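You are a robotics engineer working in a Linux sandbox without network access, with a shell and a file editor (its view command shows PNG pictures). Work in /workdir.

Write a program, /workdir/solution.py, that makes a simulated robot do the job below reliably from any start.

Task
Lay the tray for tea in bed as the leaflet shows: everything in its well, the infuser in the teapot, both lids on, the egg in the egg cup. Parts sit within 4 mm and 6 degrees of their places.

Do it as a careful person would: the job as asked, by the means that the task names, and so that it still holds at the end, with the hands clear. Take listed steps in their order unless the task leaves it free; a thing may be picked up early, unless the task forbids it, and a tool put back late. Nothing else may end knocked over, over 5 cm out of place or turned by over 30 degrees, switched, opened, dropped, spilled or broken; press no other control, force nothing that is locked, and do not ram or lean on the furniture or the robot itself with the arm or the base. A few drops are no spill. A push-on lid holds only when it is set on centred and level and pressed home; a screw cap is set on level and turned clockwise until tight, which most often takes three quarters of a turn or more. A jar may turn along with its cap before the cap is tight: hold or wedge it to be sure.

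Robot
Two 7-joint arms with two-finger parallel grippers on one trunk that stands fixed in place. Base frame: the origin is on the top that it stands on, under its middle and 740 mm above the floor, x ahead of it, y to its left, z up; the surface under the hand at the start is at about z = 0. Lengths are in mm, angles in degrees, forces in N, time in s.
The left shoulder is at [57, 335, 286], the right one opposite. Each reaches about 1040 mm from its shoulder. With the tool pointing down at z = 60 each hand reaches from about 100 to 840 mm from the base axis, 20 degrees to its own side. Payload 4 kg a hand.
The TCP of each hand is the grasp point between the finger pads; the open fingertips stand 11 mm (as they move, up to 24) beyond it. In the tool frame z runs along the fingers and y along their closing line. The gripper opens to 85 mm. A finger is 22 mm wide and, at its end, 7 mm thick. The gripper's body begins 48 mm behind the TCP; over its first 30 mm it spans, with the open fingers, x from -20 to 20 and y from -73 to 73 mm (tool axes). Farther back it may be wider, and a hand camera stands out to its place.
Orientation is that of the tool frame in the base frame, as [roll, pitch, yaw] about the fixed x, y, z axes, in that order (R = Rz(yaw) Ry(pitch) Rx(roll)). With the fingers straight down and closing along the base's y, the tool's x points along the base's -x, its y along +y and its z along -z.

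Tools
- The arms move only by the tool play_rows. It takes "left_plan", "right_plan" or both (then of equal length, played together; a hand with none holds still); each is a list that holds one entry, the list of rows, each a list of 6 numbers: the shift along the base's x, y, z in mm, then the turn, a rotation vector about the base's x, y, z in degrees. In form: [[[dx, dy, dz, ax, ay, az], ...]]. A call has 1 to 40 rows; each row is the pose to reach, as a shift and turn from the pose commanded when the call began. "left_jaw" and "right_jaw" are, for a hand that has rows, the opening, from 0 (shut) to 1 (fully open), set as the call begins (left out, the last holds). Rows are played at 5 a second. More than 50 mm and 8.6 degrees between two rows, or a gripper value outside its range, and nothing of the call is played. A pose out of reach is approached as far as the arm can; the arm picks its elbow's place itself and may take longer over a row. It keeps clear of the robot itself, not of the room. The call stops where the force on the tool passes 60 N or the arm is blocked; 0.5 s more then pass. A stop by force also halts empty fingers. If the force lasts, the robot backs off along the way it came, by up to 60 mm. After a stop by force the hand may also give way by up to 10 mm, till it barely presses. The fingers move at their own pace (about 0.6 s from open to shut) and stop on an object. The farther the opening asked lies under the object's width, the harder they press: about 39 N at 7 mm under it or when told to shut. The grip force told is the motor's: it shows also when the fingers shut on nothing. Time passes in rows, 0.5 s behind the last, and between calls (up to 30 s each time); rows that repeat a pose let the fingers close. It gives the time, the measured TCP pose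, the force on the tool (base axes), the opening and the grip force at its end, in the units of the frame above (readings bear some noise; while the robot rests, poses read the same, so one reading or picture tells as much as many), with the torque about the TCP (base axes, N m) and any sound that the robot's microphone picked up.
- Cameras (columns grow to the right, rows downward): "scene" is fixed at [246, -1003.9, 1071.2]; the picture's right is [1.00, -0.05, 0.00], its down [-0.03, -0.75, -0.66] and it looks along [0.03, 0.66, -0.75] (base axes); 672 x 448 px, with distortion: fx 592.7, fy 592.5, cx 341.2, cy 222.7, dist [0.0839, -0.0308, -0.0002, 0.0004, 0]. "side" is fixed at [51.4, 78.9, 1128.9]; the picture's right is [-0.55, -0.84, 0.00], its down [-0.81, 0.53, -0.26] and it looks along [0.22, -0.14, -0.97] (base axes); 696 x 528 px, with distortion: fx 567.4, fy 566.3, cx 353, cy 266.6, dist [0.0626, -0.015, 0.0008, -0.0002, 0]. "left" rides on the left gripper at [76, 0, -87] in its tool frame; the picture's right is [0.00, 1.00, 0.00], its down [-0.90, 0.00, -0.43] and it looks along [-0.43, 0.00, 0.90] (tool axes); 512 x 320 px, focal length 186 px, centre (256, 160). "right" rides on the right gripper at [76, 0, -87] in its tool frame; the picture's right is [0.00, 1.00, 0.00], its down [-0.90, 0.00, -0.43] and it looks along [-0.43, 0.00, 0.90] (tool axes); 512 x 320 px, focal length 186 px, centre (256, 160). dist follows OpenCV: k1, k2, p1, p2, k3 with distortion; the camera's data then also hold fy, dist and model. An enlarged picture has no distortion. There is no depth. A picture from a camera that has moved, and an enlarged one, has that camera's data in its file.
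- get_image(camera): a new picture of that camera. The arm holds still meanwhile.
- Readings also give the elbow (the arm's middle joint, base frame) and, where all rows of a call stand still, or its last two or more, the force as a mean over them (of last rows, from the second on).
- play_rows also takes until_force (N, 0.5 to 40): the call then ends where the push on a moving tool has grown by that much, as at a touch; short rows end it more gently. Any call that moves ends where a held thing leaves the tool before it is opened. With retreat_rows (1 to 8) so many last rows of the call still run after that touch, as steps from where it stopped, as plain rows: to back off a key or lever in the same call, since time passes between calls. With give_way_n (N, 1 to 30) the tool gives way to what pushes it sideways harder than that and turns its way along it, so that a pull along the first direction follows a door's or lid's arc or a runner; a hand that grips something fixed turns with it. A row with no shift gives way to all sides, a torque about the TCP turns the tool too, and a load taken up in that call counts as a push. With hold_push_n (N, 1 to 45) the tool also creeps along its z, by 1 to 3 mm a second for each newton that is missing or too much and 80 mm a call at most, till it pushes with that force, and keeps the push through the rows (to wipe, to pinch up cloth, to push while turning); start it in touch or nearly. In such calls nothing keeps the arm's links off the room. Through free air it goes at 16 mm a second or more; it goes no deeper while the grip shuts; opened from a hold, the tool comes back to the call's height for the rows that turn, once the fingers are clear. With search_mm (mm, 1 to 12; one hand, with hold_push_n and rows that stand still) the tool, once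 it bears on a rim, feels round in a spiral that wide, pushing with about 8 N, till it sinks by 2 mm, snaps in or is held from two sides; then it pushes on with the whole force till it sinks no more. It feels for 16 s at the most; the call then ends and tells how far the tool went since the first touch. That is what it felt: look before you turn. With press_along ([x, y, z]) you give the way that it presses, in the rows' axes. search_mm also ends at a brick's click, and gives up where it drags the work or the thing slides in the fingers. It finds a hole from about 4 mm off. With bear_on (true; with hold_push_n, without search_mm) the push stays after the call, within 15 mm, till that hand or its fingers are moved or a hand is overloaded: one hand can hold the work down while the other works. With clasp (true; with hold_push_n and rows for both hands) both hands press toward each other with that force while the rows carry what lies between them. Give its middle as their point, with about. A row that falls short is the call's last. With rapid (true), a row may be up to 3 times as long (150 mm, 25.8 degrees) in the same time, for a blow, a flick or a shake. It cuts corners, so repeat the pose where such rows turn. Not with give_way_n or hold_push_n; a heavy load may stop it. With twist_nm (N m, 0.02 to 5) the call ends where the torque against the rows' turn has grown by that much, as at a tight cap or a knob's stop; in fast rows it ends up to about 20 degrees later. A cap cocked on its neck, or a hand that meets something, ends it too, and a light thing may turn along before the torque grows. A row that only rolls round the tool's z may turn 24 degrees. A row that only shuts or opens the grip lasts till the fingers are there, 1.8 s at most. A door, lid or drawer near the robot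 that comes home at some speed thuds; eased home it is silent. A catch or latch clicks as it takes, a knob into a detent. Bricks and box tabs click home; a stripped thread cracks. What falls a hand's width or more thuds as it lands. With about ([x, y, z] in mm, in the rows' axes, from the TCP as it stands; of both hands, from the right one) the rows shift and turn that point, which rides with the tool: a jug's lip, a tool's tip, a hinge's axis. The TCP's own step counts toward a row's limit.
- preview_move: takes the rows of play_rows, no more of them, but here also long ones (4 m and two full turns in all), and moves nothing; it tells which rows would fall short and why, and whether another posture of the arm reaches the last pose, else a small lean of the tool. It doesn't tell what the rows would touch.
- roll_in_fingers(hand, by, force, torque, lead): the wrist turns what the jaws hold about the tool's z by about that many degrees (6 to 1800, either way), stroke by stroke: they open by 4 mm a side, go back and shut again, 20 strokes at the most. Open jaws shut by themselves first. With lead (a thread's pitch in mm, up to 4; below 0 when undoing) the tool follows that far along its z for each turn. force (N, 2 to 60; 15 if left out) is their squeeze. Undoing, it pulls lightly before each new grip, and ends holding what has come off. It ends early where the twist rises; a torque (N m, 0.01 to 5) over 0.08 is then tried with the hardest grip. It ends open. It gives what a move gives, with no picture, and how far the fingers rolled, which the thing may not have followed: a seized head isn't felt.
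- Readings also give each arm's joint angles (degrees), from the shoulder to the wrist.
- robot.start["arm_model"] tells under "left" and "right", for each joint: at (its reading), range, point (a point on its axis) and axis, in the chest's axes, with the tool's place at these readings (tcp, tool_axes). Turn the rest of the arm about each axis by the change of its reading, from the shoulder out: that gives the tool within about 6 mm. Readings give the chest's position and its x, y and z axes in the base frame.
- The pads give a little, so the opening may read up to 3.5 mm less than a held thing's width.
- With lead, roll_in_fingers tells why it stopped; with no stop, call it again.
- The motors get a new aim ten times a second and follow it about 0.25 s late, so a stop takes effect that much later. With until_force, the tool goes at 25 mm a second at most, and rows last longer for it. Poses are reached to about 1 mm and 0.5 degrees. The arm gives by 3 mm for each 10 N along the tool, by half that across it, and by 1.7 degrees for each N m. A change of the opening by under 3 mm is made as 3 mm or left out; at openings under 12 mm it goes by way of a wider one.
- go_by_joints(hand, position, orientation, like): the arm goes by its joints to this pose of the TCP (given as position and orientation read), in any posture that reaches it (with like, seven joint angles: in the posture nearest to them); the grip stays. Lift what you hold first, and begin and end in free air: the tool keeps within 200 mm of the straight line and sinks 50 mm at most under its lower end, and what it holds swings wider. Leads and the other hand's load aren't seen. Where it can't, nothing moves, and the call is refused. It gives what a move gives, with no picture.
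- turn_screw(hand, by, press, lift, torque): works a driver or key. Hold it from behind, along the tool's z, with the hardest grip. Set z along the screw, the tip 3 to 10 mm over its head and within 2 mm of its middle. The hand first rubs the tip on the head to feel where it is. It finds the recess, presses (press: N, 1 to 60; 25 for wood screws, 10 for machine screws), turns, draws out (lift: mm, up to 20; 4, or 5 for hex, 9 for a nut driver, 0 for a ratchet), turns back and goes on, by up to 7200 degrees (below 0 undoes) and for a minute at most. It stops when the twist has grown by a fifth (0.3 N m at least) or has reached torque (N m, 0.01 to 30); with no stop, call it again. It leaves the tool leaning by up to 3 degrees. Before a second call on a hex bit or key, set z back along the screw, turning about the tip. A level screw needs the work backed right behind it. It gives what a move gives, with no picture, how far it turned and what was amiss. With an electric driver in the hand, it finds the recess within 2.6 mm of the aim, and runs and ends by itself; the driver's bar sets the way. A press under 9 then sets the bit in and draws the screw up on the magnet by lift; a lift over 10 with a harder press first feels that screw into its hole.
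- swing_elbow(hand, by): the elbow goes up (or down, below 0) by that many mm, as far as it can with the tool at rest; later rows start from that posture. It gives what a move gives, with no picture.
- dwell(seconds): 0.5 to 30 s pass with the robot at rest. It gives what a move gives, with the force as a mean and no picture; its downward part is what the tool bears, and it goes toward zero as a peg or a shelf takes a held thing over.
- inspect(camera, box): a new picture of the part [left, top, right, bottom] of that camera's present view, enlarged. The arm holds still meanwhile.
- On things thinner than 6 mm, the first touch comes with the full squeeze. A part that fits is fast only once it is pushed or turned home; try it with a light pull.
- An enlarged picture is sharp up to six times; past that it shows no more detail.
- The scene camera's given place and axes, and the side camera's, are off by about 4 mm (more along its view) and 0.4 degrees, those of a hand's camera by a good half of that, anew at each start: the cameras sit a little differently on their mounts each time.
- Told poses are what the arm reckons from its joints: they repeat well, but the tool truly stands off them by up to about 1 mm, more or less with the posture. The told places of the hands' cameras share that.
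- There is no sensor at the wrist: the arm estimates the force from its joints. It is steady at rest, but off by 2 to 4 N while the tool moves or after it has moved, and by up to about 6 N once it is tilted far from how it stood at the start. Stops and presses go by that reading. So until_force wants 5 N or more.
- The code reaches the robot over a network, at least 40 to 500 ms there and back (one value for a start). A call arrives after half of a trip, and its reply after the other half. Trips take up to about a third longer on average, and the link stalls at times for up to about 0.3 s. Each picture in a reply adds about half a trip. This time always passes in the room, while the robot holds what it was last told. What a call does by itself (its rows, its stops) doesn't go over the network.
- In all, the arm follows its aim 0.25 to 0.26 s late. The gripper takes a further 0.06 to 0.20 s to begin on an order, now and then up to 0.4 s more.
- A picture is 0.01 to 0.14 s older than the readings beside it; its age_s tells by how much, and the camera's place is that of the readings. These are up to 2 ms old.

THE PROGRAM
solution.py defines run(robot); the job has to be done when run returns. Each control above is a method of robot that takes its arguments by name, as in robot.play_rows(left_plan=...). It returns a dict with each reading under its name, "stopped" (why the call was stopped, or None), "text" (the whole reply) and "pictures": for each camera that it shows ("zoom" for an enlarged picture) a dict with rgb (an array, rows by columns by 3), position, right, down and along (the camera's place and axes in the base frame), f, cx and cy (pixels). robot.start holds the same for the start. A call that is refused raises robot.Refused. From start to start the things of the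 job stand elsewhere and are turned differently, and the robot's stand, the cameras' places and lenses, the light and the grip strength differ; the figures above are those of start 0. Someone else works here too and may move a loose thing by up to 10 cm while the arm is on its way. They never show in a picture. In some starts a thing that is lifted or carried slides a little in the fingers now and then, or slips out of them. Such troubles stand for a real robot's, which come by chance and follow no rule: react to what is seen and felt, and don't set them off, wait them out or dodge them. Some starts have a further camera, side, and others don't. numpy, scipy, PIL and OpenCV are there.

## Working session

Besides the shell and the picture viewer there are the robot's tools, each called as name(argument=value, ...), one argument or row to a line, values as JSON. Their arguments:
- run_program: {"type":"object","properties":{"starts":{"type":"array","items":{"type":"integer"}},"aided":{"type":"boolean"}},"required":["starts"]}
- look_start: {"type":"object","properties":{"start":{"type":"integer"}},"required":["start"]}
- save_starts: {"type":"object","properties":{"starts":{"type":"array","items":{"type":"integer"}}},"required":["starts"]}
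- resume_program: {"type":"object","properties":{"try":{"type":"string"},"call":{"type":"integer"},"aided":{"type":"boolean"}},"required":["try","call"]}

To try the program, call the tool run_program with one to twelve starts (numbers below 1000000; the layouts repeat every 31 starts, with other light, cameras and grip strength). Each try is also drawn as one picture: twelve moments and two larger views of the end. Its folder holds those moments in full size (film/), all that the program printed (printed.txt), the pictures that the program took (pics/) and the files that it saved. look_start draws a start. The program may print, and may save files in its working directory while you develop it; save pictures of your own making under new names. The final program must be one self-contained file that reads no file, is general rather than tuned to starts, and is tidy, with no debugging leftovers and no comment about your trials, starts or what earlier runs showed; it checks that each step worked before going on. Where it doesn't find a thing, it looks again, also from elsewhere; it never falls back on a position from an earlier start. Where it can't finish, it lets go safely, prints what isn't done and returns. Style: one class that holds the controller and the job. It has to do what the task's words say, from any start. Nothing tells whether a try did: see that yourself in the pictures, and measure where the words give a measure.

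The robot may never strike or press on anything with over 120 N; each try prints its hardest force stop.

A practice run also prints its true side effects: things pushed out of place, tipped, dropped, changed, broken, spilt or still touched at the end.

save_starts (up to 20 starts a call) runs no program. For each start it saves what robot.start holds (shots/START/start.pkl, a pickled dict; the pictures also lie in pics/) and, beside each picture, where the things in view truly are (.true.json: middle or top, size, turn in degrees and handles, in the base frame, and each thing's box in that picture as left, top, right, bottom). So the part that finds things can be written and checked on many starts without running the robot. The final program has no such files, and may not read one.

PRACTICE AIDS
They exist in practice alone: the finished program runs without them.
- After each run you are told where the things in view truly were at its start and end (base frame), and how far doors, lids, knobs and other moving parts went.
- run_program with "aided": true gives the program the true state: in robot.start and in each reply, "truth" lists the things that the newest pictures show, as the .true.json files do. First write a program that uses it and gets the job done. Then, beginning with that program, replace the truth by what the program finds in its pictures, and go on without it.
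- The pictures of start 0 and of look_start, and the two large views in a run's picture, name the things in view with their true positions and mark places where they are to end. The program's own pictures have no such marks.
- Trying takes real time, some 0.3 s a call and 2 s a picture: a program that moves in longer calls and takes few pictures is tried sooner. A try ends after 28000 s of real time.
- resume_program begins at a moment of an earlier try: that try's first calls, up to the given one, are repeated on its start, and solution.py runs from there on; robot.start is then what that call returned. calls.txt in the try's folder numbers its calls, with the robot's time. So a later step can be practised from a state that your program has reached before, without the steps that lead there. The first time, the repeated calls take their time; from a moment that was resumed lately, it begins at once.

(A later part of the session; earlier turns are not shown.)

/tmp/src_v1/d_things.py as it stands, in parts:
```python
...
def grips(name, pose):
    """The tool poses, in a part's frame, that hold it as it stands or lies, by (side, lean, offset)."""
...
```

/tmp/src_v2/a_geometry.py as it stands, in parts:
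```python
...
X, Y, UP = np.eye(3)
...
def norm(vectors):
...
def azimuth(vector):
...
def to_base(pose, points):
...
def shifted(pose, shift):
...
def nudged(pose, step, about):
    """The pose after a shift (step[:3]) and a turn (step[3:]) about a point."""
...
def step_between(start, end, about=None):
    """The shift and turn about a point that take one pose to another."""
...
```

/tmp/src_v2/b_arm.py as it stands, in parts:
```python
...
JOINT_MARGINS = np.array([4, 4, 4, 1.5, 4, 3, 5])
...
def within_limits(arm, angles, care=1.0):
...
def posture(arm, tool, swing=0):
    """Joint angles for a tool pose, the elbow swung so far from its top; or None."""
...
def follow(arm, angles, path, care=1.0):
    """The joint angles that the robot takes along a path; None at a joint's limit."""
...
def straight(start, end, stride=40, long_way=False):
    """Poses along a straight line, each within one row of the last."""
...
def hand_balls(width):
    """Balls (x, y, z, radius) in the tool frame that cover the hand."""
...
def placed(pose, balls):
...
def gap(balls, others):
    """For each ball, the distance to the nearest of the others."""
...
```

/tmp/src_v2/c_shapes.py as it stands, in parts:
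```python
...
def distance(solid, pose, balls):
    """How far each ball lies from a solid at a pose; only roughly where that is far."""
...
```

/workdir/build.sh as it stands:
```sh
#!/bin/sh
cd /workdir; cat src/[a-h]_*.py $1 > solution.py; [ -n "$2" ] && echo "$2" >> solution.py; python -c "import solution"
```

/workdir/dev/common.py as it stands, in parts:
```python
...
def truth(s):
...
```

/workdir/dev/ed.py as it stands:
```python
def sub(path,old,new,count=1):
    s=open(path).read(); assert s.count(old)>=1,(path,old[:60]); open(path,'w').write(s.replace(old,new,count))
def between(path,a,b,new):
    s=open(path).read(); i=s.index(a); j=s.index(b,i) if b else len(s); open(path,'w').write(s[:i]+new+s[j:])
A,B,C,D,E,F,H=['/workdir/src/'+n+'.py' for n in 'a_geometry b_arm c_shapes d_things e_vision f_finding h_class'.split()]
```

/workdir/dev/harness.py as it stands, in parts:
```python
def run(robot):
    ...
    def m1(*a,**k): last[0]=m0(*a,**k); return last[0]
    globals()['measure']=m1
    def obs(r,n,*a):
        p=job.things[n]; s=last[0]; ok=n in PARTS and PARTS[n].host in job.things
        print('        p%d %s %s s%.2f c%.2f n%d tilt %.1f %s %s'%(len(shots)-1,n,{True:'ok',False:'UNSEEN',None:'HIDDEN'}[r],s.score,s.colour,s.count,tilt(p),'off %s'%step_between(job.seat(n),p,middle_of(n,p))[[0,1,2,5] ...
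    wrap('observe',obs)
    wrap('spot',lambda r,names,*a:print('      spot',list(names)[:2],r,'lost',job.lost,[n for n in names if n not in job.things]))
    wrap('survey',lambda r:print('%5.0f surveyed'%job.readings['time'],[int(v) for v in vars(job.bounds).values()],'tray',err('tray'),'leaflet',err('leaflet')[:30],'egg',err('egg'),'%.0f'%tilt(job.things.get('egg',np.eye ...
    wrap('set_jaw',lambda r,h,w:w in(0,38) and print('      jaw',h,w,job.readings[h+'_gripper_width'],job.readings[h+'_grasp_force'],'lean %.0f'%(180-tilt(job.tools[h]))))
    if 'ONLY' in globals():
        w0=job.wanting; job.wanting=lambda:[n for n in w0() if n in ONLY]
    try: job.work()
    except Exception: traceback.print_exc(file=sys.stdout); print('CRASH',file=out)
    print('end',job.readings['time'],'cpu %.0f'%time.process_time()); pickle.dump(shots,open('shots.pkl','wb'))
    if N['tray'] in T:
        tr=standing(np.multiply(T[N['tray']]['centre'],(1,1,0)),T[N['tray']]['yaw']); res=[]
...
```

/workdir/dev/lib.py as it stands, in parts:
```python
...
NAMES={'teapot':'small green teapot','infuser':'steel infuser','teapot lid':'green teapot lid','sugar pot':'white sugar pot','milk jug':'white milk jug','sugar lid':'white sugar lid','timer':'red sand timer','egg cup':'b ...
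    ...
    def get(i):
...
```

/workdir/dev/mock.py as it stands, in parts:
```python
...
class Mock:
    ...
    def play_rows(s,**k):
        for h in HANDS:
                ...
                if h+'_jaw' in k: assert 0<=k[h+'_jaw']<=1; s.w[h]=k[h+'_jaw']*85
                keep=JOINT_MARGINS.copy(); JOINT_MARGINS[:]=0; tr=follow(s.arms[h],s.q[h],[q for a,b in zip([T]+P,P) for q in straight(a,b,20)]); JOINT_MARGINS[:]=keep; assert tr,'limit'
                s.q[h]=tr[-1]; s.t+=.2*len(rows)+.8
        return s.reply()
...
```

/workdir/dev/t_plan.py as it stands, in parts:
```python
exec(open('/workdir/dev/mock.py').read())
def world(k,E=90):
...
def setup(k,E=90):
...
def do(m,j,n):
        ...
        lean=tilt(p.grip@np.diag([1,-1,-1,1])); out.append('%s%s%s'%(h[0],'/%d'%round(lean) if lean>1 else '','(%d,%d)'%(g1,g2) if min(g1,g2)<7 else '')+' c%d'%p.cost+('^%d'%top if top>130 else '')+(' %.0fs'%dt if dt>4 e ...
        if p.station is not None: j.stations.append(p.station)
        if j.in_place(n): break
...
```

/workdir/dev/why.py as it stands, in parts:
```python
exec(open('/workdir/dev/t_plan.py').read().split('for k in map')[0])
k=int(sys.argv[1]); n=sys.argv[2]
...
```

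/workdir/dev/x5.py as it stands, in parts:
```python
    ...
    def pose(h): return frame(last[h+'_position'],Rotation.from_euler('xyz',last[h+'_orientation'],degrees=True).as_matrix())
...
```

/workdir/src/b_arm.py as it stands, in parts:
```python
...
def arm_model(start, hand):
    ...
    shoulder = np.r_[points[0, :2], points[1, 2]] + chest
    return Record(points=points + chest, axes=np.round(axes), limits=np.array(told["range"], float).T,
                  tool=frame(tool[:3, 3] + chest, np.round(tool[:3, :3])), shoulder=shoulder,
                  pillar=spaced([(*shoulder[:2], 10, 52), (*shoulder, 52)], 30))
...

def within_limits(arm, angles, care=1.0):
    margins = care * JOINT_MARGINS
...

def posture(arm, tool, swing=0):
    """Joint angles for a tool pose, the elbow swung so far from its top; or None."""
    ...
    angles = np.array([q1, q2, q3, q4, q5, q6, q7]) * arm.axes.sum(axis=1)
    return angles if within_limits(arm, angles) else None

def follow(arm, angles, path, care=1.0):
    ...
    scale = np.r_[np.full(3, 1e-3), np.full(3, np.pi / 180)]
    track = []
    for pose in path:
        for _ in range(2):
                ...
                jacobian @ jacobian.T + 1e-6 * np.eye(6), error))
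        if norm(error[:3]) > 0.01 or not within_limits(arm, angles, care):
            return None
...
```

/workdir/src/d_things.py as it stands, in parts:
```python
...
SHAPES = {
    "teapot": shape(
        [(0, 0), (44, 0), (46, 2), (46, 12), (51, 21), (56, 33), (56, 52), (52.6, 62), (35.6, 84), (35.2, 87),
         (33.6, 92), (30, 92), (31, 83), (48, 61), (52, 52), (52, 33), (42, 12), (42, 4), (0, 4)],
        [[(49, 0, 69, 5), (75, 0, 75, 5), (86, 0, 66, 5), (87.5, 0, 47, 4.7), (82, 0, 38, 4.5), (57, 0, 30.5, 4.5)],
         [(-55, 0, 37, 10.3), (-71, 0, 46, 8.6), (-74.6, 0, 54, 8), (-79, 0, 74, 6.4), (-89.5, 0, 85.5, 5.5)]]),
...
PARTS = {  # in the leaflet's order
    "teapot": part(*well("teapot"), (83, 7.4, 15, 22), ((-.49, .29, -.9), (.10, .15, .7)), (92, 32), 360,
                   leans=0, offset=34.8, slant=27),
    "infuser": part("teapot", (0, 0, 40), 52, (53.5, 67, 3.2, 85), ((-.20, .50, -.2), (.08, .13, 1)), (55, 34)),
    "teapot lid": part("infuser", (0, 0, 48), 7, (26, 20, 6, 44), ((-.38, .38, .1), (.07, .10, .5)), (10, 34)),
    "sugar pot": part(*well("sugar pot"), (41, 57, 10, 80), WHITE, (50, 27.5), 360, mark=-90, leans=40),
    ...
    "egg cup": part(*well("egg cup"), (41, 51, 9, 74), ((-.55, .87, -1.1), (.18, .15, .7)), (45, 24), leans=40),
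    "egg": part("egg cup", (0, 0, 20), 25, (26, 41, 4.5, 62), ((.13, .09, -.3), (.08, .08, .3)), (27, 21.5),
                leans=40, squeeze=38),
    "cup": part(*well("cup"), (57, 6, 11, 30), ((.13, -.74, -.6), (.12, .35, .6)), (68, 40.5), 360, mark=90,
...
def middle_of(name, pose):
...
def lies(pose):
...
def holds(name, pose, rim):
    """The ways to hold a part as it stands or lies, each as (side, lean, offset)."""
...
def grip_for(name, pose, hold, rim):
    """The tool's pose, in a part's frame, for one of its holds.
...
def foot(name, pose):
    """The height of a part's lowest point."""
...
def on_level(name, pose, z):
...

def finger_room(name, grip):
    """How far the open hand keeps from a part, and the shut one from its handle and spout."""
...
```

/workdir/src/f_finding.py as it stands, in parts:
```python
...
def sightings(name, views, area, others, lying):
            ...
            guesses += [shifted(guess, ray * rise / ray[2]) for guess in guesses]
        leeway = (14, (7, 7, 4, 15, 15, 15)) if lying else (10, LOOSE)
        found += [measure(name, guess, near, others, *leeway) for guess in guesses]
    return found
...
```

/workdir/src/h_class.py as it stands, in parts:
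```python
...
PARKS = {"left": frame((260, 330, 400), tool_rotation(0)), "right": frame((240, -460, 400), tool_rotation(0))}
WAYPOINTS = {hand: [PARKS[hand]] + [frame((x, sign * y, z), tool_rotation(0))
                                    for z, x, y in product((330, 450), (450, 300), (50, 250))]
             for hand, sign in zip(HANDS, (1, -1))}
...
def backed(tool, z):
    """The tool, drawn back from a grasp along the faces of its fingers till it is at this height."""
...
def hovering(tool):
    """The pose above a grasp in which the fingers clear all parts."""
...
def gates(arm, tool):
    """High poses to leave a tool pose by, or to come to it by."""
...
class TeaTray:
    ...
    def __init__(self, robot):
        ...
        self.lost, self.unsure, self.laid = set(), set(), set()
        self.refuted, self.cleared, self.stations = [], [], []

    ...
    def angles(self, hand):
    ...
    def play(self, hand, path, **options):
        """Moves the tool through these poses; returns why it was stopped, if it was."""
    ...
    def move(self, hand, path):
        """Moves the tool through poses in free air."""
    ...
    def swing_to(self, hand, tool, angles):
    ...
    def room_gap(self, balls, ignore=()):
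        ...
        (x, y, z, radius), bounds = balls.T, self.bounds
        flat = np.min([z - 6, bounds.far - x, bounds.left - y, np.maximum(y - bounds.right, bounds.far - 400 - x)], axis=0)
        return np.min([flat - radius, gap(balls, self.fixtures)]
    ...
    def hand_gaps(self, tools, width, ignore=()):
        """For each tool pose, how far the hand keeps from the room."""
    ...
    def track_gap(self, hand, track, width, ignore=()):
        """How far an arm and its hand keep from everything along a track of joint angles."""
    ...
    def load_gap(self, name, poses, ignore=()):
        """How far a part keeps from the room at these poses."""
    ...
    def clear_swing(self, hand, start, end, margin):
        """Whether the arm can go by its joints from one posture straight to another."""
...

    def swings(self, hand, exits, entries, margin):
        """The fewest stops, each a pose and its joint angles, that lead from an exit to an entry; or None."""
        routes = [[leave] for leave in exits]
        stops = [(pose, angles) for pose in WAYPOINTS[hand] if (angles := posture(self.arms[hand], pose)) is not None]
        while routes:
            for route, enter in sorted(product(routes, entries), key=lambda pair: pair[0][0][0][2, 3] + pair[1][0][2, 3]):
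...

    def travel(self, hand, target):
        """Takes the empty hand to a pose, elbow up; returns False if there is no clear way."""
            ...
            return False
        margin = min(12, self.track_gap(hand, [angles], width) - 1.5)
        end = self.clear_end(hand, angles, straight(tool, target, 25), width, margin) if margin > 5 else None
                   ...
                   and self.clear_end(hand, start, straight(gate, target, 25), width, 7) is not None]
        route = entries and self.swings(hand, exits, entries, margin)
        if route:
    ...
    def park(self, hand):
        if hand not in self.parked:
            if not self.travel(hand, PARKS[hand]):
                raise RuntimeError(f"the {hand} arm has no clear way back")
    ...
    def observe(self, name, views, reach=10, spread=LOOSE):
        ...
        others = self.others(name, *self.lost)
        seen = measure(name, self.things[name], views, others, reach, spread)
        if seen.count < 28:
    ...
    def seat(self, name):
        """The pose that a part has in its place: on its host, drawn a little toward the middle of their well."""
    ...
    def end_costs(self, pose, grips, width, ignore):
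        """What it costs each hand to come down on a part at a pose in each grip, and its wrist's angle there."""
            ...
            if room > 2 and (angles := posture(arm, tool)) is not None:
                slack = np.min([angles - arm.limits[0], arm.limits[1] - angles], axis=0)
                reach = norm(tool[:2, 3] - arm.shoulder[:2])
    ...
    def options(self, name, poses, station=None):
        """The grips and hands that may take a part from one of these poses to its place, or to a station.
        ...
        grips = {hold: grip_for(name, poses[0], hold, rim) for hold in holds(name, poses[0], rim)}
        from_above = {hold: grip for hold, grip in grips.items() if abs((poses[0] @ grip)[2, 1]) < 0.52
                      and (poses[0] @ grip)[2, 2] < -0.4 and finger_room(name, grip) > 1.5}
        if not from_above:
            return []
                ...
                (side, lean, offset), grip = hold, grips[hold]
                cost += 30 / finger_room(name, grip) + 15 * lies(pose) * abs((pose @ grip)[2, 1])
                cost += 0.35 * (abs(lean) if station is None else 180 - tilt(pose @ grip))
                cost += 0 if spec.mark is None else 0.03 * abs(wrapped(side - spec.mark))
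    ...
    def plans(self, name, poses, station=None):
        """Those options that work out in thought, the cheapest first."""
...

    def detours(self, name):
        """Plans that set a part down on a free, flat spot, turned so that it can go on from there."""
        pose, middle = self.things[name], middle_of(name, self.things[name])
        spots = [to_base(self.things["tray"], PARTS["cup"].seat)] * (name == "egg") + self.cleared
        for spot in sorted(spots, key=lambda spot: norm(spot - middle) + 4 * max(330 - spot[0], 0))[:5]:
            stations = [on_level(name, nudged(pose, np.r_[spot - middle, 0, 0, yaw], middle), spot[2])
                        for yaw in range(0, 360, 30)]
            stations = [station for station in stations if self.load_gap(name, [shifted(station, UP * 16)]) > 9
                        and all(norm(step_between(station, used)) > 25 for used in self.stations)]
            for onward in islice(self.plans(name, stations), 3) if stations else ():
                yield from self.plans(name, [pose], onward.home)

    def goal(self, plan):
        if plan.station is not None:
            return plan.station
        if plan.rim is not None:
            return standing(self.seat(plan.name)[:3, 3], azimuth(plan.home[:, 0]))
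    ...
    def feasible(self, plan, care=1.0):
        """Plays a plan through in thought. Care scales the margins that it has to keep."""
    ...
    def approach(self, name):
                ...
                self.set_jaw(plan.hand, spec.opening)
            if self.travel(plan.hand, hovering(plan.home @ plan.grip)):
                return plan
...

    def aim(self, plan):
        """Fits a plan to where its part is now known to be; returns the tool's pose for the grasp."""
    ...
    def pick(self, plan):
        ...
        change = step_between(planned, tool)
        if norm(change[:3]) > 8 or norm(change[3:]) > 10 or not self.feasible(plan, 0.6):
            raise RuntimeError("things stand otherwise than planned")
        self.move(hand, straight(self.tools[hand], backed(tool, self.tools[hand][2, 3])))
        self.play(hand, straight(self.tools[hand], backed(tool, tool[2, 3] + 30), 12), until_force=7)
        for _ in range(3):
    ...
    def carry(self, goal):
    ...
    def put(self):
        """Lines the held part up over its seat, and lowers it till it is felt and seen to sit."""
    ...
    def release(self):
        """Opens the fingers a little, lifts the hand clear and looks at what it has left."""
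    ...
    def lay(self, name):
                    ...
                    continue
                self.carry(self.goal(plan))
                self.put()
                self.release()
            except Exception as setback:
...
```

```bash
cd /workdir && cat > /tmp/e.py <<'E'
exec(open('/workdir/dev/ed.py').read())
sub(B,'''    return Record(points=points + chest, axes=np.round(axes), limits=np.array(told["range"], float).T,
''','''    limits = np.array(told["range"], float).T
    limits[0, 5] = 6  # the wrist is kept bent, and to one side
    return Record(points=points + chest, axes=np.round(axes), limits=limits,
''')
between(B,'def within_limits','def posture','''def leeway(arm, angles):
    """How far each joint is from its nearer limit."""
    return np.minimum(angles - arm.limits[0], arm.limits[1] - angles)


''')
sub(B,'return angles if within_limits(arm, angles) else None','return angles if np.all(leeway(arm, angles) > JOINT_MARGINS) else None')
sub(B,'''    track = []
''','''    track, margins = [], np.minimum(care * JOINT_MARGINS, leeway(arm, angles) - 1)
''')
sub(B,'or not within_limits(arm, angles, care):','or np.any(leeway(arm, angles) < margins):')
sub(H,'slack = np.min([angles - arm.limits[0], arm.limits[1] - angles], axis=0)','slack = leeway(arm, angles)')
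sub(F,'leeway = (14,','reach, spread = (14,')
sub(F,'others, *leeway)','others, reach, spread)')
sub(H,'def travel(self, hand, target):','def travel(self, hand, target, margin=12):')
sub(H,'margin = min(12, self.track_gap(hand, [angles], width) - 1.5)','margin = min(margin, self.track_gap(hand, [angles], width) - 1.5)')
sub(H,'route = entries and self.swings(hand, exits, entries, margin)','route = entries and (self.swings(hand, exits, entries, margin) or margin < 3 and self.swings(\n            hand, [(tool, angles)], entries + [], margin))')
sub(H,'if not self.travel(hand, PARKS[hand]):','if not (self.travel(hand, PARKS[hand]) or self.travel(hand, PARKS[hand], 2)):')
sub(D,'(26, 41, 4.5, 62)','(26, 41, 7.5, 62)')
sub(D,'squeeze=38','squeeze=35')
sub(H,'''                self.carry(self.goal(plan))
                self.put()
                self.release()''','''                if plan.rim is None:
                    self.carry(self.goal(plan))
                    self.put()
                else:
                    self.play(plan.hand, straight(self.tools[plan.hand], self.goal(plan) @ plan.grip, 2), until_force=6)
                self.release()''')
t='/workdir/dev/harness.py'
sub(t,"w in(0,38)","w in(0,35)")
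sub(t,"        r0()","        if 'way back' in str(sys.exc_info()[1]): print('      angles',job.angles('left'),job.angles('right'))\n        r0()")
t='/workdir/dev/mock.py'
sub(t,"keep=JOINT_MARGINS.copy(); JOINT_MARGINS[:]=0; tr=follow(s.arms[h],s.q[h],[q for a,b in zip([T]+P,P) for q in straight(a,b,20)]); JOINT_MARGINS[:]=keep;","tr=follow(s.arms[h],s.q[h],[q for a,b in zip([T]+P,P) for q in straight(a,b,20)],0);")
E
python /tmp/e.py; sed -n '/def travel/,/def take_turn/p' src/h_class.py
```

```text
    def travel(self, hand, target, margin=12):
        """Takes the empty hand to a pose, elbow up; returns False if there is no clear way."""
        arm, width, tool, angles = self.arms[hand], self.width(hand), self.tools[hand], self.angles(hand)
        wanted = posture(arm, target)
        if wanted is None or self.track_gap(hand, [wanted], width) < 8:
            return False
        margin = min(margin, self.track_gap(hand, [angles], width) - 1.5)
        end = self.clear_end(hand, angles, straight(tool, target, 25), width, margin) if margin > 5 else None
        if end is not None and norm(forward(arm, end)[0][3] - forward(arm, wanted)[0][3]) < 45 \
                and np.abs(end - wanted).max() < 50:
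            self.take_turn(hand)
            self.move(hand, straight(tool, target))
            return True
        exits = [(gate, end) for gate in gates(arm, tool)
                 if (end := self.clear_end(hand, angles, straight(tool, gate, 25), width, margin)) is not None]
        entries = [(gate, start) for gate in gates(arm, target) if (start := posture(arm, gate)) is not None
                   and self.clear_end(hand, start, straight(gate, target, 25), width, 7) is not None]
        route = entries and (self.swings(hand, exits, entries, margin) or margin < 3 and self.swings(
            hand, [(tool, angles)], entries + [], margin))
        if route:
            self.take_turn(hand)
            if route[0][0] is not tool:
                self.move(hand, straight(tool, route[0][0]))
            for stop, like in route[1:]:
                self.swing_to(hand, stop, like)
            if route[-1][0] is not target:
                self.move(hand, straight(self.tools[hand], target))
        return bool(route)

    def take_turn(self, hand):
```

```bash
cd /workdir && cat > /tmp/e.py <<'E'
exec(open('/workdir/dev/ed.py').read())
sub(H,'''    def travel(self, hand, target, margin=12):
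        """Takes the empty hand to a pose, elbow up; returns False if there is no clear way."""
''','''    def travel(self, hand, target, tight=False):
        """Takes the empty hand to a pose, elbow up; returns False if there is no clear way.

        With tight, it makes do with less room and may go by its joints from low down.
        """
''')
sub(H,'margin = min(margin, self.track_gap','margin = min(3 if tight else 12, self.track_gap')
sub(H,'''        route = entries and (self.swings(hand, exits, entries, margin) or margin < 3 and self.swings(
            hand, [(tool, angles)], entries + [], margin))
''','''        stops = [(pose, like) for pose in gates(arm, tool) * tight + WAYPOINTS[hand]
                 if (like := posture(arm, pose)) is not None]
        route = entries and self.swings(hand, exits + [(tool, angles)] * tight, stops, entries, margin)
''')
sub(H,'def swings(self, hand, exits, entries, margin):','def swings(self, hand, exits, stops, entries, margin):')
sub(H,'''        stops = [(pose, angles) for pose in WAYPOINTS[hand] if (angles := posture(self.arms[hand], pose)) is not None]
''','')
sub(H,'self.travel(hand, PARKS[hand], 2)','self.travel(hand, PARKS[hand], tight=True)')
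t='/workdir/dev/t_plan.py'
sub(t,"        if p.station is not None: j.stations","""        if os.environ.get('BACK'):
            import copy; j2=copy.deepcopy(j)
            if not j2.travel(h,PARKS[h]): out.append('TIGHT' if j2.travel(h,PARKS[h],True) else 'STUCK %s'%j.angles(h).round())
        if p.station is not None: j.stations""")
E
python /tmp/e.py; ./build.sh; cat > dev/all_plan.sh <<'E'
#!/bin/sh
cd /workdir; export OMP_NUM_THREADS=1 OPENBLAS_NUM_THREADS=1
(python dev/t_plan.py $(seq 0 2 30) & python dev/t_plan.py $(seq 1 2 29); wait) 2>&1 | sort -n
E
chmod +x dev/all_plan.sh; time BACK=1 dev/all_plan.sh
```

```text
0 90 r/27 c31 l c32 r/20 c36 r c36 r(54,6) c40 r/10 c37 l/10 c27 l c29 l c30 l c33 | t 186 cpu 9
1 90 r/27 c31 r/20 c31 r c30 r c41 l c44 r/10 c37 l/10 c26 l c28 l/10 c33 l c26 | t 196 cpu 9
2 90 r/27 c31 r/20 c32 r/10 c34 l c39 r c38 l/30 c46 l/10 c27 l c28 l/10 c32 l c28 | t 179 cpu 8
3 90 r/27 c31 l c27 r/10 c34 SUGAR POT NO CARRY r c41 r/10 c37 l/10 c27 l c29 l/10 c32 l c33 | t 185 cpu 10
4 90 r/27 c31 l c27 r/10 c33 r c33 r c36 l/10 c36 l/10 c28 l c29 l/105 c56^144 STATION [320. -89.] az -159 l/45(4,18) c75 l c33 | t 214 cpu 12
5 90 r/27 c31 r c28 r/10 c31 r c36 r c38 l/10 c37 l c26 l c29 l/40 c43 l c33 | t 181 cpu 9
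6 90 r/27 c31 r/30 c36 r c30 r/20 c44 r(58,6) c38 r/10 c42 6s l/10 c26 l c28 l/90 c47 STATION [ 240. -122.] az 42 l/45(5,18) c63 l c36 | t 210 cpu 19
7 90 r/27 c30 r/20 c31 r/10 c30 r c34 r c36 l c33 l c28 l c33 r c31 l c35 | t 197 cpu 9
8 90 r/27 c29 r c24 r c31^200 r c38 r c32 r c28 l c27 l/10 c34 l/30 c43 l c35 | t 195 cpu 9
9 90 r/27 c31 l c27 r/20 c36 r c39 r c37 l c31 l/10 c26 l c30 l/30 c40 l c33 | t 187 cpu 8
10 90 r/27 c32 l c30 r/20 c40 r c32 r c37 l/30 c44 l/10 c25 l c28 l c29 l c26 | t 193 cpu 10
11 90 r/27 c30 l c29 r c30 r/30 c40 r/10(8,6) c49 l/10 c37 l c25 l/20 c34 6s l/105 c46^144 12s STATION [ 285. -168.] az 147 l/55(4,20) c94 7s l c33 | t 212 cpu 32
12 90 r/27 c30 r/30 c34 r c27 r/10 c39 r c40 r/10 c40 l c25 l/10 c32 l c31 l c34 | t 180 cpu 8
13 90 r/27 c30 r c24 r/10 c30 r/30 c40 r c38 r c32 l c26 r c29 l/55(4,26) c76^200 l c34 | t 199 cpu 9
14 90 r/27 c31 r c26 r/20 c37 r c38 r/20 c50 l/20 c41 l/10 c26 l c28 l/20 c34 l c33 | t 166 cpu 7
15 90 r/27 c31 r/30 c35 r c29 r c38 r c43 r/10 c40 l/10 c27 l c32 l/20 c35 l c27 | t 186 cpu 8
16 90 r/27 c31 l c30 l/10 c40 r c33 r/10 c39 r/10 c38 l/10 c27 l c27 l/75 c44^134 5s STATION [ 237. -116.] az 28 l/45(4,18) c65 l c33 | t 198 cpu 18
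17 90 r/27 c32 l/10 c34 r/10 c34 r/10 c39 r c40 l/20 c35 l/10 c27 l/30 c40 l c29 l c33 | t 205 cpu 8
18 90 r/27 c31 l c28 l c37 r/10 c38 r(34,6) c40 l c30 l/10 c25 l c28 l/20 c37 l c33 | t 196 cpu 8
19 90 r/27 c31 r c27 r/10 c33 r c32 r c46 l/10 c35 l c27 l c28 l c29 l c27 | t 174 cpu 8
20 90 r/27 c32 l c27 r/20 c38 r c38 r c36 l c31 l/10 c26 l c30 EGG NO PLAN 13s l c33 | t 174 cpu 20
21 90 r/27 c31 l c31 l c32 r c31 r/10 c46 l/20 c40 l/10 c26 l c28 egg absent l c33 | t 172 cpu 7
22 90 r/27 c32 l c28 r/10 c34 r c39 r c35 l/20 c39 l c25 l c28 l c30 l c33 | t 188 cpu 7
23 90 r/27 c31 r/30 c35 l c35 r/40 c53^160 r/10 c42 l/30 c43 6s l/10 c26 l c28 l/90 c51^144 12s STATION [265. -75.] az -98 l/55(4,12) c89 l c33 | t 228 cpu 29
24 90 r/27 c31 r c26 r/10 c31 r c37 r/20 c49 r c32 l c26 l c29 l/10 c34 l c33 | t 178 cpu 8
25 90 r/27 c32 r/20 c32 r c31 r/30 c41 r c37 l/20 c38 l/10 c26 l/10 c28 l/55(4,19) c85 l c32 | t 195 cpu 9
26 90 r/27 c30 r/20 c32 r c29 r c33 r c33 r c30 l/10 c28 l c30 l/30 c40 l c34 | t 179 cpu 8
27 90 r/27 c31 r/30 c34 r/20 c36 r c35 r c34 l c31 l/10 c27 l c28 l/30 c39 l c33 | t 176 cpu 7
28 90 r/27 c29 l c31 r/10 c33 r c44 r c33 l/20 c37 l/10 c26 l c28 l c29 l c32 | t 183 cpu 8
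29 90 r/27 c31 l c28 r/10 c33 r/20 c41 r c37 l/10 c35 l/10 c26 l c28 l/30 c39 l c33 | t 189 cpu 8
30 90 r/27 c31 r/30 c34 r/20 c36 r c40 r c36 r/10 c36 l/10 c26 l c28 l c29 l c32 | t 183 cpu 8
real	2m49.877s
user	5m30.720s
sys	0m1.771s
```

```bash
cd /workdir && export OMP_NUM_THREADS=1 OPENBLAS_NUM_THREADS=1; (ONLY=egg E='[0,90,180,270]' python dev/t_plan.py 4 6 11 13 & ONLY=egg E='[0,90,180,270]' python dev/t_plan.py 16 20 23 25; wait) | sort -n; python - <<'E'
import sys; sys.path.insert(0,'/workdir/dev')
from lib import *
for k in (20,3): print({n:(t['centre'],t['yaw'],t.get('tilt')) for n,t in truth(k).items() if n in NAMES.values()})
E
```

```text
4 0 l/105 c38 12s STATION [344. 240.] az -159 r/55(11,6) c71 | t 53 cpu 13
4 180 l/55(4,21) c79 | t 29 cpu 1
4 270 l/90 c66^144 15s STATION [308. 256.] az -69 r/55(3,12) c85 | t 66 cpu 17
4 90 l/105 c53 15s STATION [344. 240.] az -159 r/55(11,6) c71 | t 57 cpu 16
6 0 EGG NO PLAN 18s | t 16 cpu 18
6 180 l/35(5,26) c67 | t 32 cpu 2
6 270 l/35(5,26) c61 | t 30 cpu 1
6 90 l/90 c38 STATION [345. 236.] az -168 r/35 c58 | t 58 cpu 3
11 0 l/105 c46 STATION [327. 265.] az -153 r/45(12,6) c72 | t 64 cpu 4
11 180 l/105 c39 STATION [327. 265.] az -153 r/45(12,6) c72 | t 56 cpu 4
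11 270 l/55(4,25) c79^200 | t 33 cpu 2
11 90 l/105 c40 STATION [327. 265.] az -153 r/45(12,6) c72 | t 59 cpu 3
13 0 l/105 c40 STATION [346. 133.] az -174 r/55(13,6) c71 | t 56 cpu 2
13 180 l/105 c40 STATION [346. 133.] az -174 r/55(14,6) c71 | t 58 cpu 2
13 270 l/105 c37 STATION [346. 133.] az -174 r/55(14,6) c71 | t 53 cpu 2
13 90 l/55(4,26) c76^160 | t 30 cpu 1
16 0 l/65 c80 | t 29 cpu 1
16 180 l/55(6,20) c68 | t 33 cpu 1
16 270 l/35(5,27) c62 | t 28 cpu 1
16 90 l/75 c37 STATION [361. 248.] az -152 r/35 c57 | t 56 cpu 4
20 0 l/90 c57 STATION [412. 435.] az -31 l/55(6,22) c76 | t 45 cpu 2
20 180 l/105 c62 STATION [412. 435.] az -31 l/55(6,22) c77 | t 54 cpu 2
20 270 l/65(5,19) c84 | t 32 cpu 2
20 90 EGG NO PLAN 25s | t 17 cpu 25
23 0 l/55(4,17) c83 | t 31 cpu 1
23 180 l/105 c37 STATION [344. 241.] az -158 r/55(14,5) c72^160 | t 55 cpu 3
23 270 l/105 c41 STATION [344. 241.] az -158 r/55(14,5) c72^160 | t 58 cpu 3
23 90 l/105 c42 STATION [344. 241.] az -158 r/55(13,5) c72^160 | t 59 cpu 3
25 0 l/90 c42 10s STATION [318. 308.] az -91 r/55(3,12) c85^160 | t 60 cpu 12
25 180 l/90 c43 8s STATION [318. 308.] az -91 r/55(3,12) c85^160 | t 63 cpu 10
25 270 l/105 c45 8s STATION [318. 308.] az -91 r/55(3,12) c86^160 | t 61 cpu 10
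25 90 l/55(4,19) c85 | t 32 cpu 2
{'bamboo bed tray': ([334.0, -12.0, 18.0], -87.0, 0), 'small green teapot': ([395.0, -307.0, 54.0], 13.0, 0), 'yellow cup': ([390.0, 300.0, 42.0], 180.0, 0), 'white milk jug': ([348.0, -501.0, 34.0], 146.0, 0), 'white sugar pot': ([453.0, -458.0, 29.0], 103.0, 9), 'blue egg cup': ([505.0, 269.0, 23.0], -97.0, 0), 'red sand timer': ([288.0, 295.0, 47.0], 180.0, 0), 'steel infuser': ([130.0, -131.0, 28.0], -106.0, 0), 'green teapot lid': ([195.0, -468.0, 16.0], -44.0, 1), 'white sugar lid': ([436.0, 420.0, 16.0], -140.0, 0), 'boiled egg': ([226.0, 453.0, 19.0], 149.0, 98), 'tea tray leaflet': ([601.0, 0.0, 133.0], -88.0, 0)}
{'bamboo bed tray': ([313.0, -15.0, 18.0], -90.0, 0), 'small green teapot': ([388.0, -278.0, 54.0], 13.0, 0), 'yellow cup': ([390.0, 300.0, 42.0], 180.0, 0), 'white milk jug': ([382.0, -514.0, 34.0], 13.0, 0), 'white sugar pot': ([212.0, -316.0, 33.0], 20.0, 0), 'blue egg cup': ([552.0, 301.0, 23.0], -118.0, 0), 'red sand timer': ([294.0, 317.0, 47.0], 147.0, 0), 'steel infuser': ([134.0, -82.0, 28.0], -76.0, 0), 'green teapot lid': ([235.0, -438.0, 24.0], 6.0, 0), 'white sugar lid': ([207.0, 262.0, 24.0], 169.0, 0), 'boiled egg': ([289.0, 406.0, 27.0], 94.0, 0), 'tea tray leaflet': ([614.0, -23.0, 133.0], -87.0, 0)}
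```

```bash
cd /workdir && cat > /tmp/p.py <<'E'
import os; os.environ['LIB']='1'
exec(open('/workdir/dev/t_plan.py').read())
for k,E in ((20,90),(6,0)):
    m,j,W=setup(k,E)
    for n in list(PARTS)[:8]: j.cleared.append(j.things[n][:3,3]); j.things[n]=j.seat(n); j.laid.add(n)
    name='egg'; pose=j.things[name]; middle=middle_of(name,pose); print(k,middle,azimuth(pose[:,2]),len(j.options(name,[pose])))
    spots=[to_base(j.things['tray'],PARTS['cup'].seat)]+j.cleared
    for spot in sorted(spots, key=lambda spot: norm(spot - middle) + 4 * max(330 - spot[0], 0))[:6]:
        stations=[on_level(name, nudged(pose, np.r_[spot - middle, 0, 0, yaw], middle), spot[2]) for yaw in range(0,360,30)]
        stations=[s for s in stations if j.load_gap(name,[shifted(s,UP*16)])>9]
        print(' ',spot,len(stations),'onward',[int(azimuth(s[:,2])) for s in stations if next(j.plans(name,[s]),None)],'reach',[(int(azimuth(s[:,2])),len(j.options(name,[pose],s))) for s in stations if next(j.plans(name,[pose],s),None)])
E
time python /tmp/p.py
```

```text
20 [226. 453.  19.] 149.0 0
  [436.  420.    0.5] 12 onward [149, -31, -1, 28] reach []
  [505.  269.    0.5] 12 onward [28, 58, 88, 118] reach []
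  [288. 295.   8.] 12 onward [-151, -121, -91, -61] reach []
  [ 286.68 -102.6     6.  ] 12 onward [178, 88, 118] reach []
  [ 395. -307.    8.] 12 onward [149, 178, -91, -61, -31, -1, 28, 58, 88, 118] reach []
  [ 453. -458.    4.] 12 onward [149, 28, 58, 88, 118] reach []
6 [253. 434.  21.] 102.0 0
  [318.  230.    8.5] 12 onward [102, 131, 162, -168, -138, -108, -78, -48, -18, 11, 42, 71] reach []
  [288. 295.   8.] 12 onward [131, -168, -138, -108, -78, -48, -18, 11, 42, 71] reach []
  [217.  291.    8.5] 12 onward [102, 131, -168, -138, -108, -78, -48, -18, 11, 42, 71] reach []
  [ 384. -274.    8.] 12 onward [102, 131, 162, -168, -138, -108, -78, -48, -18, 11, 42, 71] reach []
  [ 261. -103.    6.] 12 onward [102, 131, 162, -168, -138, -108, -78, -48, -18, 11, 42, 71] reach []
  [ 483.16 -385.63    8.  ] 12 onward [102, 131, 162, -168, -138, -108, -78, -48, -18, 11, 42, 71] reach []
real	3m16.878s
user	5m22.268s
sys	0m3.216s
```

```bash
cd /workdir && cat > /tmp/p.py <<'E'
import os; os.environ['LIB']='1'
exec(open('/workdir/dev/t_plan.py').read())
for k,E in ((20,90),(6,0)):
    m,j,W=setup(k,E)
    for n in list(PARTS)[:8]: j.cleared.append(j.things[n][:3,3]); j.things[n]=j.seat(n); j.laid.add(n)
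    name='egg'; pose=j.things[name]; print(k,j.bounds); arm=j.arms['left']
    for hold in holds(name,pose,None):
        g=grip_for(name,pose,hold,None); t=pose@g
        if abs(t[2,1])<.52 and t[2,2]<-.4:
            q=posture(arm,t)
            if q is not None:
                c=j.end_costs(pose,{hold:g},62,[name]); ok=c and follow(arm,posture(arm,hovering(t)),straight(hovering(t),t,15)) if posture(arm,hovering(t)) is not None else 'nohover'
                print(hold,'fr %.1f room %.1f'%(finger_room(name,g),j.hand_gaps([t],62,[name])[0]),q.round(),bool(c),ok if isinstance(ok,str) else bool(ok),'gap %.0f'%j.track_gap('left',[q],62,[name]))
E
time python /tmp/p.py
```

```text
20 namespace(far=np.float64(735.0), left=np.float64(585.0), right=np.float64(-615.0))
(0, -35, 0) fr 9.1 room -49.7 [-106.   65.   -0.  134.  -51.   50. -164.] False nohover gap -175
(0, -45, 0) fr 9.1 room -35.9 [-102.   57.    0.  140.  -60.   43. -162.] False nohover gap -155
(15, -45, 0) fr 9.1 room -80.8 [-94.  57.  -0. 132. -46.  49. 169.] False False gap -161
(15, -55, 0) fr 9.1 room -70.6 [-87.  49.  -0. 135. -48.  42. 163.] False False gap -129
(15, -65, 0) fr 9.1 room -55.6 [-78.  43.  -0. 138. -47.  36. 155.] False False gap -91
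(15, -75, 0) fr 9.1 room -36.4 [-68.  37.  -0. 139. -43.  30. 141.] False False gap -56
(15, -90, 0) fr 9.1 room -1.1 [-51.  33.   0. 138. -24.  25. 106.] False False gap -16
(15, -105, 0) fr 9.1 room -0.7 [-35.  33.  -0. 134.   2.  29.  67.] False False gap -1
(30, -45, 0) fr 9.1 room -121.7 [-89.  60.   0. 123. -37.  58. 146.] False False gap -174
(30, -55, 0) fr 9.1 room -117.9 [-82.  54.  -0. 124. -35.  53. 139.] False False gap -148
(30, -65, 0) fr 9.1 room -108.0 [-74.  48.  -0. 125. -31.  49. 130.] False False gap -136
(30, -75, 0) fr 9.1 room -92.3 [-65.  45.   0. 125. -26.  46. 119.] False False gap -119
(30, -90, 0) fr 9.1 room -58.9 [-52.  41.  -0. 124. -15.  45.  99.] False False gap -81
(30, -105, 0) fr 9.1 room -15.8 [-39.  42.   0. 122.  -3.  47.  78.] False False gap -33
(165, 35, 0) fr 9.1 room -31.7 [-114.   68.    0.  138.  -58.   47.   41.] False nohover gap -165
(180, 35, 0) fr 9.1 room -49.7 [-106.   65.    0.  134.  -51.   50.   16.] False False gap -175
(180, 45, 0) fr 9.1 room -35.9 [-102.   57.    0.  140.  -60.   43.   18.] False False gap -155
(195, 35, 0) fr 9.1 room -86.1 [-100.   64.    0.  127.  -44.   56.   -8.] False False gap -184
(195, 45, 0) fr 9.1 room -80.8 [-94.  57.  -0. 132. -46.  49. -11.] False False gap -161
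(195, 55, 0) fr 9.1 room -70.6 [-87.  49.  -0. 135. -48.  42. -17.] False False gap -129
(195, 65, 0) fr 9.1 room -55.6 [-78.  43.  -0. 138. -47.  36. -25.] False False gap -91
(195, 75, 0) fr 9.1 room -36.4 [-68.  37.  -0. 139. -43.  30. -39.] False False gap -56
(195, 90, 0) fr 9.1 room -1.1 [-51.  33.   0. 138. -24.  25. -74.] False False gap -16
(195, 105, 0) fr 9.1 room -0.7 [ -35.   33.   -0.  134.    2.   29. -113.] False False gap -1
(210, 45, 0) fr 9.1 room -121.7 [-89.  60.   0. 123. -37.  58. -34.] False False gap -174
(210, 55, 0) fr 9.1 room -117.9 [-82.  54.  -0. 124. -35.  53. -41.] False False gap -148
(210, 65, 0) fr 9.1 room -108.0 [-74.  48.  -0. 125. -31.  49. -50.] False False gap -136
(210, 75, 0) fr 9.1 room -92.3 [-65.  45.   0. 125. -26.  46. -61.] False False gap -119
(210, 90, 0) fr 9.1 room -58.9 [-52.  41.  -0. 124. -15.  45. -81.] False False gap -81
(210, 105, 0) fr 9.1 room -15.8 [ -39.   42.    0.  122.   -3.   47. -102.] False False gap -33
(345, -35, 0) fr 9.1 room -12.4 [-114.   68.   -0.  138.  -58.   47. -139.] False nohover gap -165
6 namespace(far=np.float64(735.0), left=np.float64(585.0), right=np.float64(-615.0))
(0, -55, 0) fr 9.1 room 1.8 [-52.  34.   0. 139. -39.  26. 168.] False False gap -16
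(15, -35, 0) fr 9.1 room -92.8 [-59.  48.   0. 120. -26.  53. 151.] False False gap -122
(15, -45, 0) fr 9.1 room -55.3 [-52.  42.  -0. 125. -23.  45. 144.] False False gap -79
(15, -55, 0) fr 9.1 room -12.9 [-44.  38.   0. 129. -19.  38. 133.] False False gap -32
(15, -65, 0) fr 9.1 room 0.1 [-35.  34.   0. 132. -10.  31. 117.] False False gap 0
(15, -75, 0) fr 9.1 room 1.3 [-25.  33.  -0. 134.   4.  28.  96.] False False gap 1
(15, -90, 0) fr 9.1 room -0.4 [ -9.  34.  -0. 135.  26.  29.  60.] False False gap -1
(15, -105, 0) fr 9.1 room -2.1 [  6.  40.  -0. 133.  38.  37.  35.] False False gap -2
(30, -35, 0) fr 9.1 room -105.1 [-54.  52.  -0. 113. -20.  61. 132.] False False gap -135
(30, -45, 0) fr 9.1 room -70.4 [-48.  48.   0. 116. -16.  56. 124.] False False gap -96
(30, -55, 0) fr 9.1 room -30.4 [-40.  44.   0. 118. -11.  52. 114.] False False gap -51
(30, -65, 0) fr 9.1 room -7.8 [-32.  42.  -0. 120.  -4.  49. 103.] False False gap -8
(30, -75, 0) fr 9.1 room -6.9 [-24.  41.   0. 121.   4.  47.  91.] False False gap -7
(30, -90, 0) fr 9.1 room -8.5 [-11.  43.  -0. 121.  15.  48.  71.] False False gap -9
(30, -105, 0) fr 9.1 room -10.1 [  1.  47.  -0. 120.  24.  53.  55.] False False gap -10
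(150, 35, 0) fr 9.1 room -70.5 [-79.  50.  -0. 134. -49.  44.  46.] False False gap -130
(150, 45, 0) fr 9.1 room -27.8 [-80.  46.   0. 143. -66.  36.  62.] False False gap -109
(165, 35, 0) fr 9.1 room -74.9 [-71.  47.  -0. 131. -42.  44.  20.] False False gap -104
(165, 45, 0) fr 9.1 room -33.2 [-68.  41.  -0. 139. -53.  33.  27.] False False gap -68
(180, 35, 0) fr 9.1 room -82.5 [-64.  46.  -0. 126. -33.  47.  -6.] False False gap -110
(180, 45, 0) fr 9.1 room -42.6 [-59.  40.   0. 133. -36.  37.  -8.] False False gap -65
(180, 55, 0) fr 9.1 room 1.8 [-52.  34.   0. 139. -39.  26. -12.] False False gap -16
(195, 35, 0) fr 9.1 room -92.8 [-59.  48.   0. 120. -26.  53. -29.] False False gap -122
(195, 45, 0) fr 9.1 room -55.3 [-52.  42.  -0. 125. -23.  45. -36.] False False gap -79
(195, 55, 0) fr 9.1 room -12.9 [-44.  38.   0. 129. -19.  38. -47.] False False gap -32
(195, 65, 0) fr 9.1 room 0.1 [-35.  34.   0. 132. -10.  31. -63.] False False gap -0
(195, 75, 0) fr 9.1 room 1.3 [-25.  33.   0. 134.   4.  28. -84.] False False gap 1
(195, 90, 0) fr 9.1 room -0.4 [  -9.   34.   -0.  135.   26.   29. -120.] False False gap -1
(195, 105, 0) fr 9.1 room -2.1 [   6.   40.   -0.  133.   38.   37. -145.] False False gap -2
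(210, 35, 0) fr 9.1 room -105.1 [-54.  52.   0. 113. -20.  61. -48.] False False gap -135
(210, 45, 0) fr 9.1 room -70.4 [-48.  48.  -0. 116. -16.  56. -56.] False False gap -96
(210, 55, 0) fr 9.1 room -30.4 [-40.  44.   0. 118. -11.  52. -66.] False False gap -51
(210, 65, 0) fr 9.1 room -7.8 [-32.  42.  -0. 120.  -4.  49. -77.] False False gap -8
(210, 75, 0) fr 9.1 room -6.9 [-24.  41.   0. 121.   4.  47. -89.] False False gap -7
(210, 90, 0) fr 9.1 room -8.5 [ -11.   43.    0.  121.   15.   48. -109.] False False gap -9
(210, 105, 0) fr 9.1 room -10.1 [   1.   47.   -0.  120.   24.   53. -125.] False False gap -10
(330, -35, 0) fr 9.1 room -70.5 [ -79.   50.    0.  134.  -49.   44. -134.] False False gap -130
(330, -45, 0) fr 9.1 room -27.8 [ -80.   46.    0.  143.  -66.   36. -118.] False False gap -109
(345, -35, 0) fr 9.1 room -74.9 [ -71.   47.    0.  131.  -42.   44. -160.] False nohover gap -104
(345, -45, 0) fr 9.1 room -33.2 [ -68.   41.    0.  139.  -53.   33. -153.] False nohover gap -68
real	0m1.069s
user	0m1.067s
sys	0m0.092s
```

```bash
cd /workdir && cat > /tmp/e.py <<'E'
exec(open('/workdir/dev/ed.py').read())
between(D,'def finger_room(name, grip):','\n\n\n' if False else None,'''def finger_room(name, pose, grip):
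    """How well the open hand keeps off a part and what it stands on, and the shut one off its handle and spout."""
    spec, solid = PARTS[name], SHAPES[name]
    balls = placed(grip, hand_balls(spec.opening))
    lowest = np.min(to_base(pose, balls[:, :3])[:, 2] - balls[:, 3]) - foot(name, pose)
    room = min(distance(solid, np.eye(4), balls).min(), lowest / 2 - 1)
    if spec.period == 360 and len(solid.balls):
        room = min(room, gap(placed(grip, hand_balls(spec.width)), solid.balls).min())
    return room

''')
sub(D,'(26, 41, 7.5, 62)','(26, 41, 6.5, 62)')
sub(H,'flat = np.min([z - 6,','flat = np.min([z,')
between(H,'''        from_above = {hold: grip for''','''        if not from_above:''','''        rooms = {hold: finger_room(name, poses[0], grip) for hold, grip in grips.items()
                 if abs((poses[0] @ grip)[2, 1]) < 0.52 and (poses[0] @ grip)[2, 2] < -0.4}
        from_above = {hold: grips[hold] for hold, room in rooms.items() if room > 1.5}
''')
sub(H,'''cost += 30 / finger_room(name, grip) + 15 * lies(pose) * abs((pose @ grip)[2, 1])
''','''cost += 30 / rooms[hold] + 15 * lies(pose) * abs((pose @ grip)[2, 1])
                cost += 12 * sum(norm(step_between(pose @ grip, tried)) < 22 for tried in self.grasps)
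''')
sub(H,'self.refuted, self.cleared, self.stations = [], [], []','self.refuted, self.cleared, self.stations, self.grasps = [], [], [], []')
sub(H,'''        self.move(hand, straight(self.tools[hand], backed(tool, self.tools[hand][2, 3])))
''','''        self.grasps.append(tool)
        self.move(hand, straight(self.tools[hand], backed(tool, self.tools[hand][2, 3])))
''')
sub(H,'[shifted(station, UP * 16)]) > 9','[shifted(station, UP * 16)]) > 9')
E
python /tmp/e.py; tail -c 300 src/d_things.py; ./build.sh; export OMP_NUM_THREADS=1 OPENBLAS_NUM_THREADS=1; (ONLY=egg E='[0,90,180,270]' python dev/t_plan.py 4 6 11 13 & ONLY=egg E='[0,90,180,270]' python dev/t_plan.py 16 20 23 25; wait) | sort -n
```

```text
 np.min(to_base(pose, balls[:, :3])[:, 2] - balls[:, 3]) - foot(name, pose)
    room = min(distance(solid, np.eye(4), balls).min(), lowest / 2 - 1)
    if spec.period == 360 and len(solid.balls):
        room = min(room, gap(placed(grip, hand_balls(spec.width)), solid.balls).min())
    return room

4 0 l/105 c35 13s STATION [344. 240.] az -159 r/55(12,6) c73 | t 52 cpu 14
4 180 l/55 c71 | t 29 cpu 1
4 270 l/105(6,13) c59 13s STATION [344. 240.] az -159 r/55(11,6) c74 | t 54 cpu 14
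4 90 l/105 c49 15s STATION [344. 240.] az -159 r/55(12,6) c73 | t 56 cpu 16
6 0 l/65 c92 | t 35 cpu 1
6 180 l/35 c62 | t 32 cpu 2
6 270 l/35 c56 | t 30 cpu 1
6 90 l/90 c33 STATION [345. 236.] az -168 r/35 c59 | t 58 cpu 3
11 0 EGG NO CARRY | t 25 cpu 3
11 180 l/105 c36 STATION [327. 265.] az -153 r/45 c72 | t 56 cpu 3
11 270 l/55(6,25) c74^200 | t 33 cpu 2
11 90 l/105 c37 STATION [327. 265.] az -153 r/45 c72 | t 59 cpu 3
13 0 l/105 c36 STATION [346. 133.] az -174 r/55(15,6) c74 | t 56 cpu 4
13 180 l/105 c40 STATION [346. 133.] az -174 r/55(15,6) c73 | t 58 cpu 4
13 270 l/105 c34 STATION [346. 133.] az -174 r/55(15,6) c73 | t 53 cpu 4
13 90 l/55 c68^160 | t 30 cpu 1
16 0 l/65 c77 | t 28 cpu 1
16 180 l/55(6,20) c69 | t 33 cpu 1
16 270 l/35 c58 | t 28 cpu 1
16 90 l/75 c34 STATION [361. 248.] az -152 r/35 c59 | t 56 cpu 4
20 0 l/90 c47 STATION [408. 420.] az -1 l/55 c75 | t 44 cpu 3
20 180 l/105(6,7) c67 STATION [408. 420.] az -1 l/55 c75 | t 55 cpu 4
20 270 l/65 c78 | t 32 cpu 2
20 90 EGG NO PLAN 41s | t 18 cpu 41
23 0 l/55 c74 | t 31 cpu 1
23 180 l/105 c33 STATION [344. 241.] az -158 r/55(14,6) c74^160 | t 55 cpu 3
23 270 l/105 c38 STATION [344. 241.] az -158 r/55(14,6) c74^160 | t 58 cpu 3
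23 90 l/105 c40 STATION [344. 241.] az -158 r/55(14,6) c74^160 | t 59 cpu 3
25 0 l/90 c38 8s STATION [318. 308.] az -91 r/55(3,12) c87^160 | t 60 cpu 10
25 180 l/90 c39 6s STATION [318. 308.] az -91 r/55(3,12) c87^160 | t 63 cpu 9
25 270 l/105 c41 6s STATION [318. 308.] az -91 r/55(3,12) c87^160 | t 61 cpu 9
25 90 l/55 c77 | t 32 cpu 2
```

```bash
cd /workdir && cat > /tmp/e.py <<'E'
exec(open('/workdir/dev/ed.py').read())
between(H,'    def detours(self, name):','    def goal(self','''    def detours(self, name):
        """Plans that set a part down on a free, flat spot: best one from which it can go straight to its place."""
        pose, middle, sites = self.things[name], middle_of(name, self.things[name]), []
        spots = [to_base(self.things["tray"], PARTS["cup"].seat)] * (name == "egg") + self.cleared
        for spot in sorted(spots, key=lambda spot: norm(spot - middle) + 4 * max(330 - spot[0], 0))[:5]:
            stations = [on_level(name, nudged(pose, np.r_[spot - middle, 0, 0, yaw], middle), spot[2])
                        for yaw in sorted(range(-180, 180, 30), key=abs)]
            stations = [station for station in stations if self.load_gap(name, [shifted(station, UP * 16)]) > 9
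                        and all(norm(step_between(station, used)) > 25 for used in self.stations)]
            for onward in islice(self.plans(name, stations), 3) if stations else ():
                yield from self.plans(name, [pose], onward.home)
            sites += stations[:7]
        for station in sites:
            yield from self.plans(name, [pose], station)

''')
between(H,'''            if self.travel(plan.hand, hovering(plan.home @ plan.grip)):''','    def aim(self','''            hover = hovering(plan.home @ plan.grip)
            if self.travel(plan.hand, hover):
                wanted = posture(self.arms[plan.hand], hover)
                if not self.feasible(plan, 0.9) and self.clear_swing(plan.hand, self.angles(plan.hand), wanted, 6):
                    self.swing_to(plan.hand, hover, wanted)
                return plan
        return None

''')
sub(H,'''        if norm(change[:3]) > 8 or norm(change[3:]) > 10 or not self.feasible(plan, 0.6):
            raise RuntimeError("things stand otherwise than planned")
        self.grasps.append(tool)
''','''        if norm(change[:3]) > 8 or norm(change[3:]) > 10:
            raise RuntimeError("it stands otherwise than planned")
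        self.grasps.append(tool)
        if not self.feasible(plan, 0.6):
            raise RuntimeError("there is less room than planned")
''')
E
python /tmp/e.py; ./build.sh; export OMP_NUM_THREADS=1 OPENBLAS_NUM_THREADS=1; (ONLY=egg E='[90]' python dev/t_plan.py 20 & ONLY=egg E='[0]' python dev/t_plan.py 11; python dev/t_plan.py 3;  wait) | sort -n
```

```text
3 90 r/27 c31 l c27 r/10 c33 r/20 c40 r c41 r/10 c36 l/10 c27 l c28 l/10 c30 l c33 | t 191 cpu 10
11 0 l/75(4,12) c111^200 | t 35 cpu 5
20 90 EGG NO PLAN 52s | t 18 cpu 52
```

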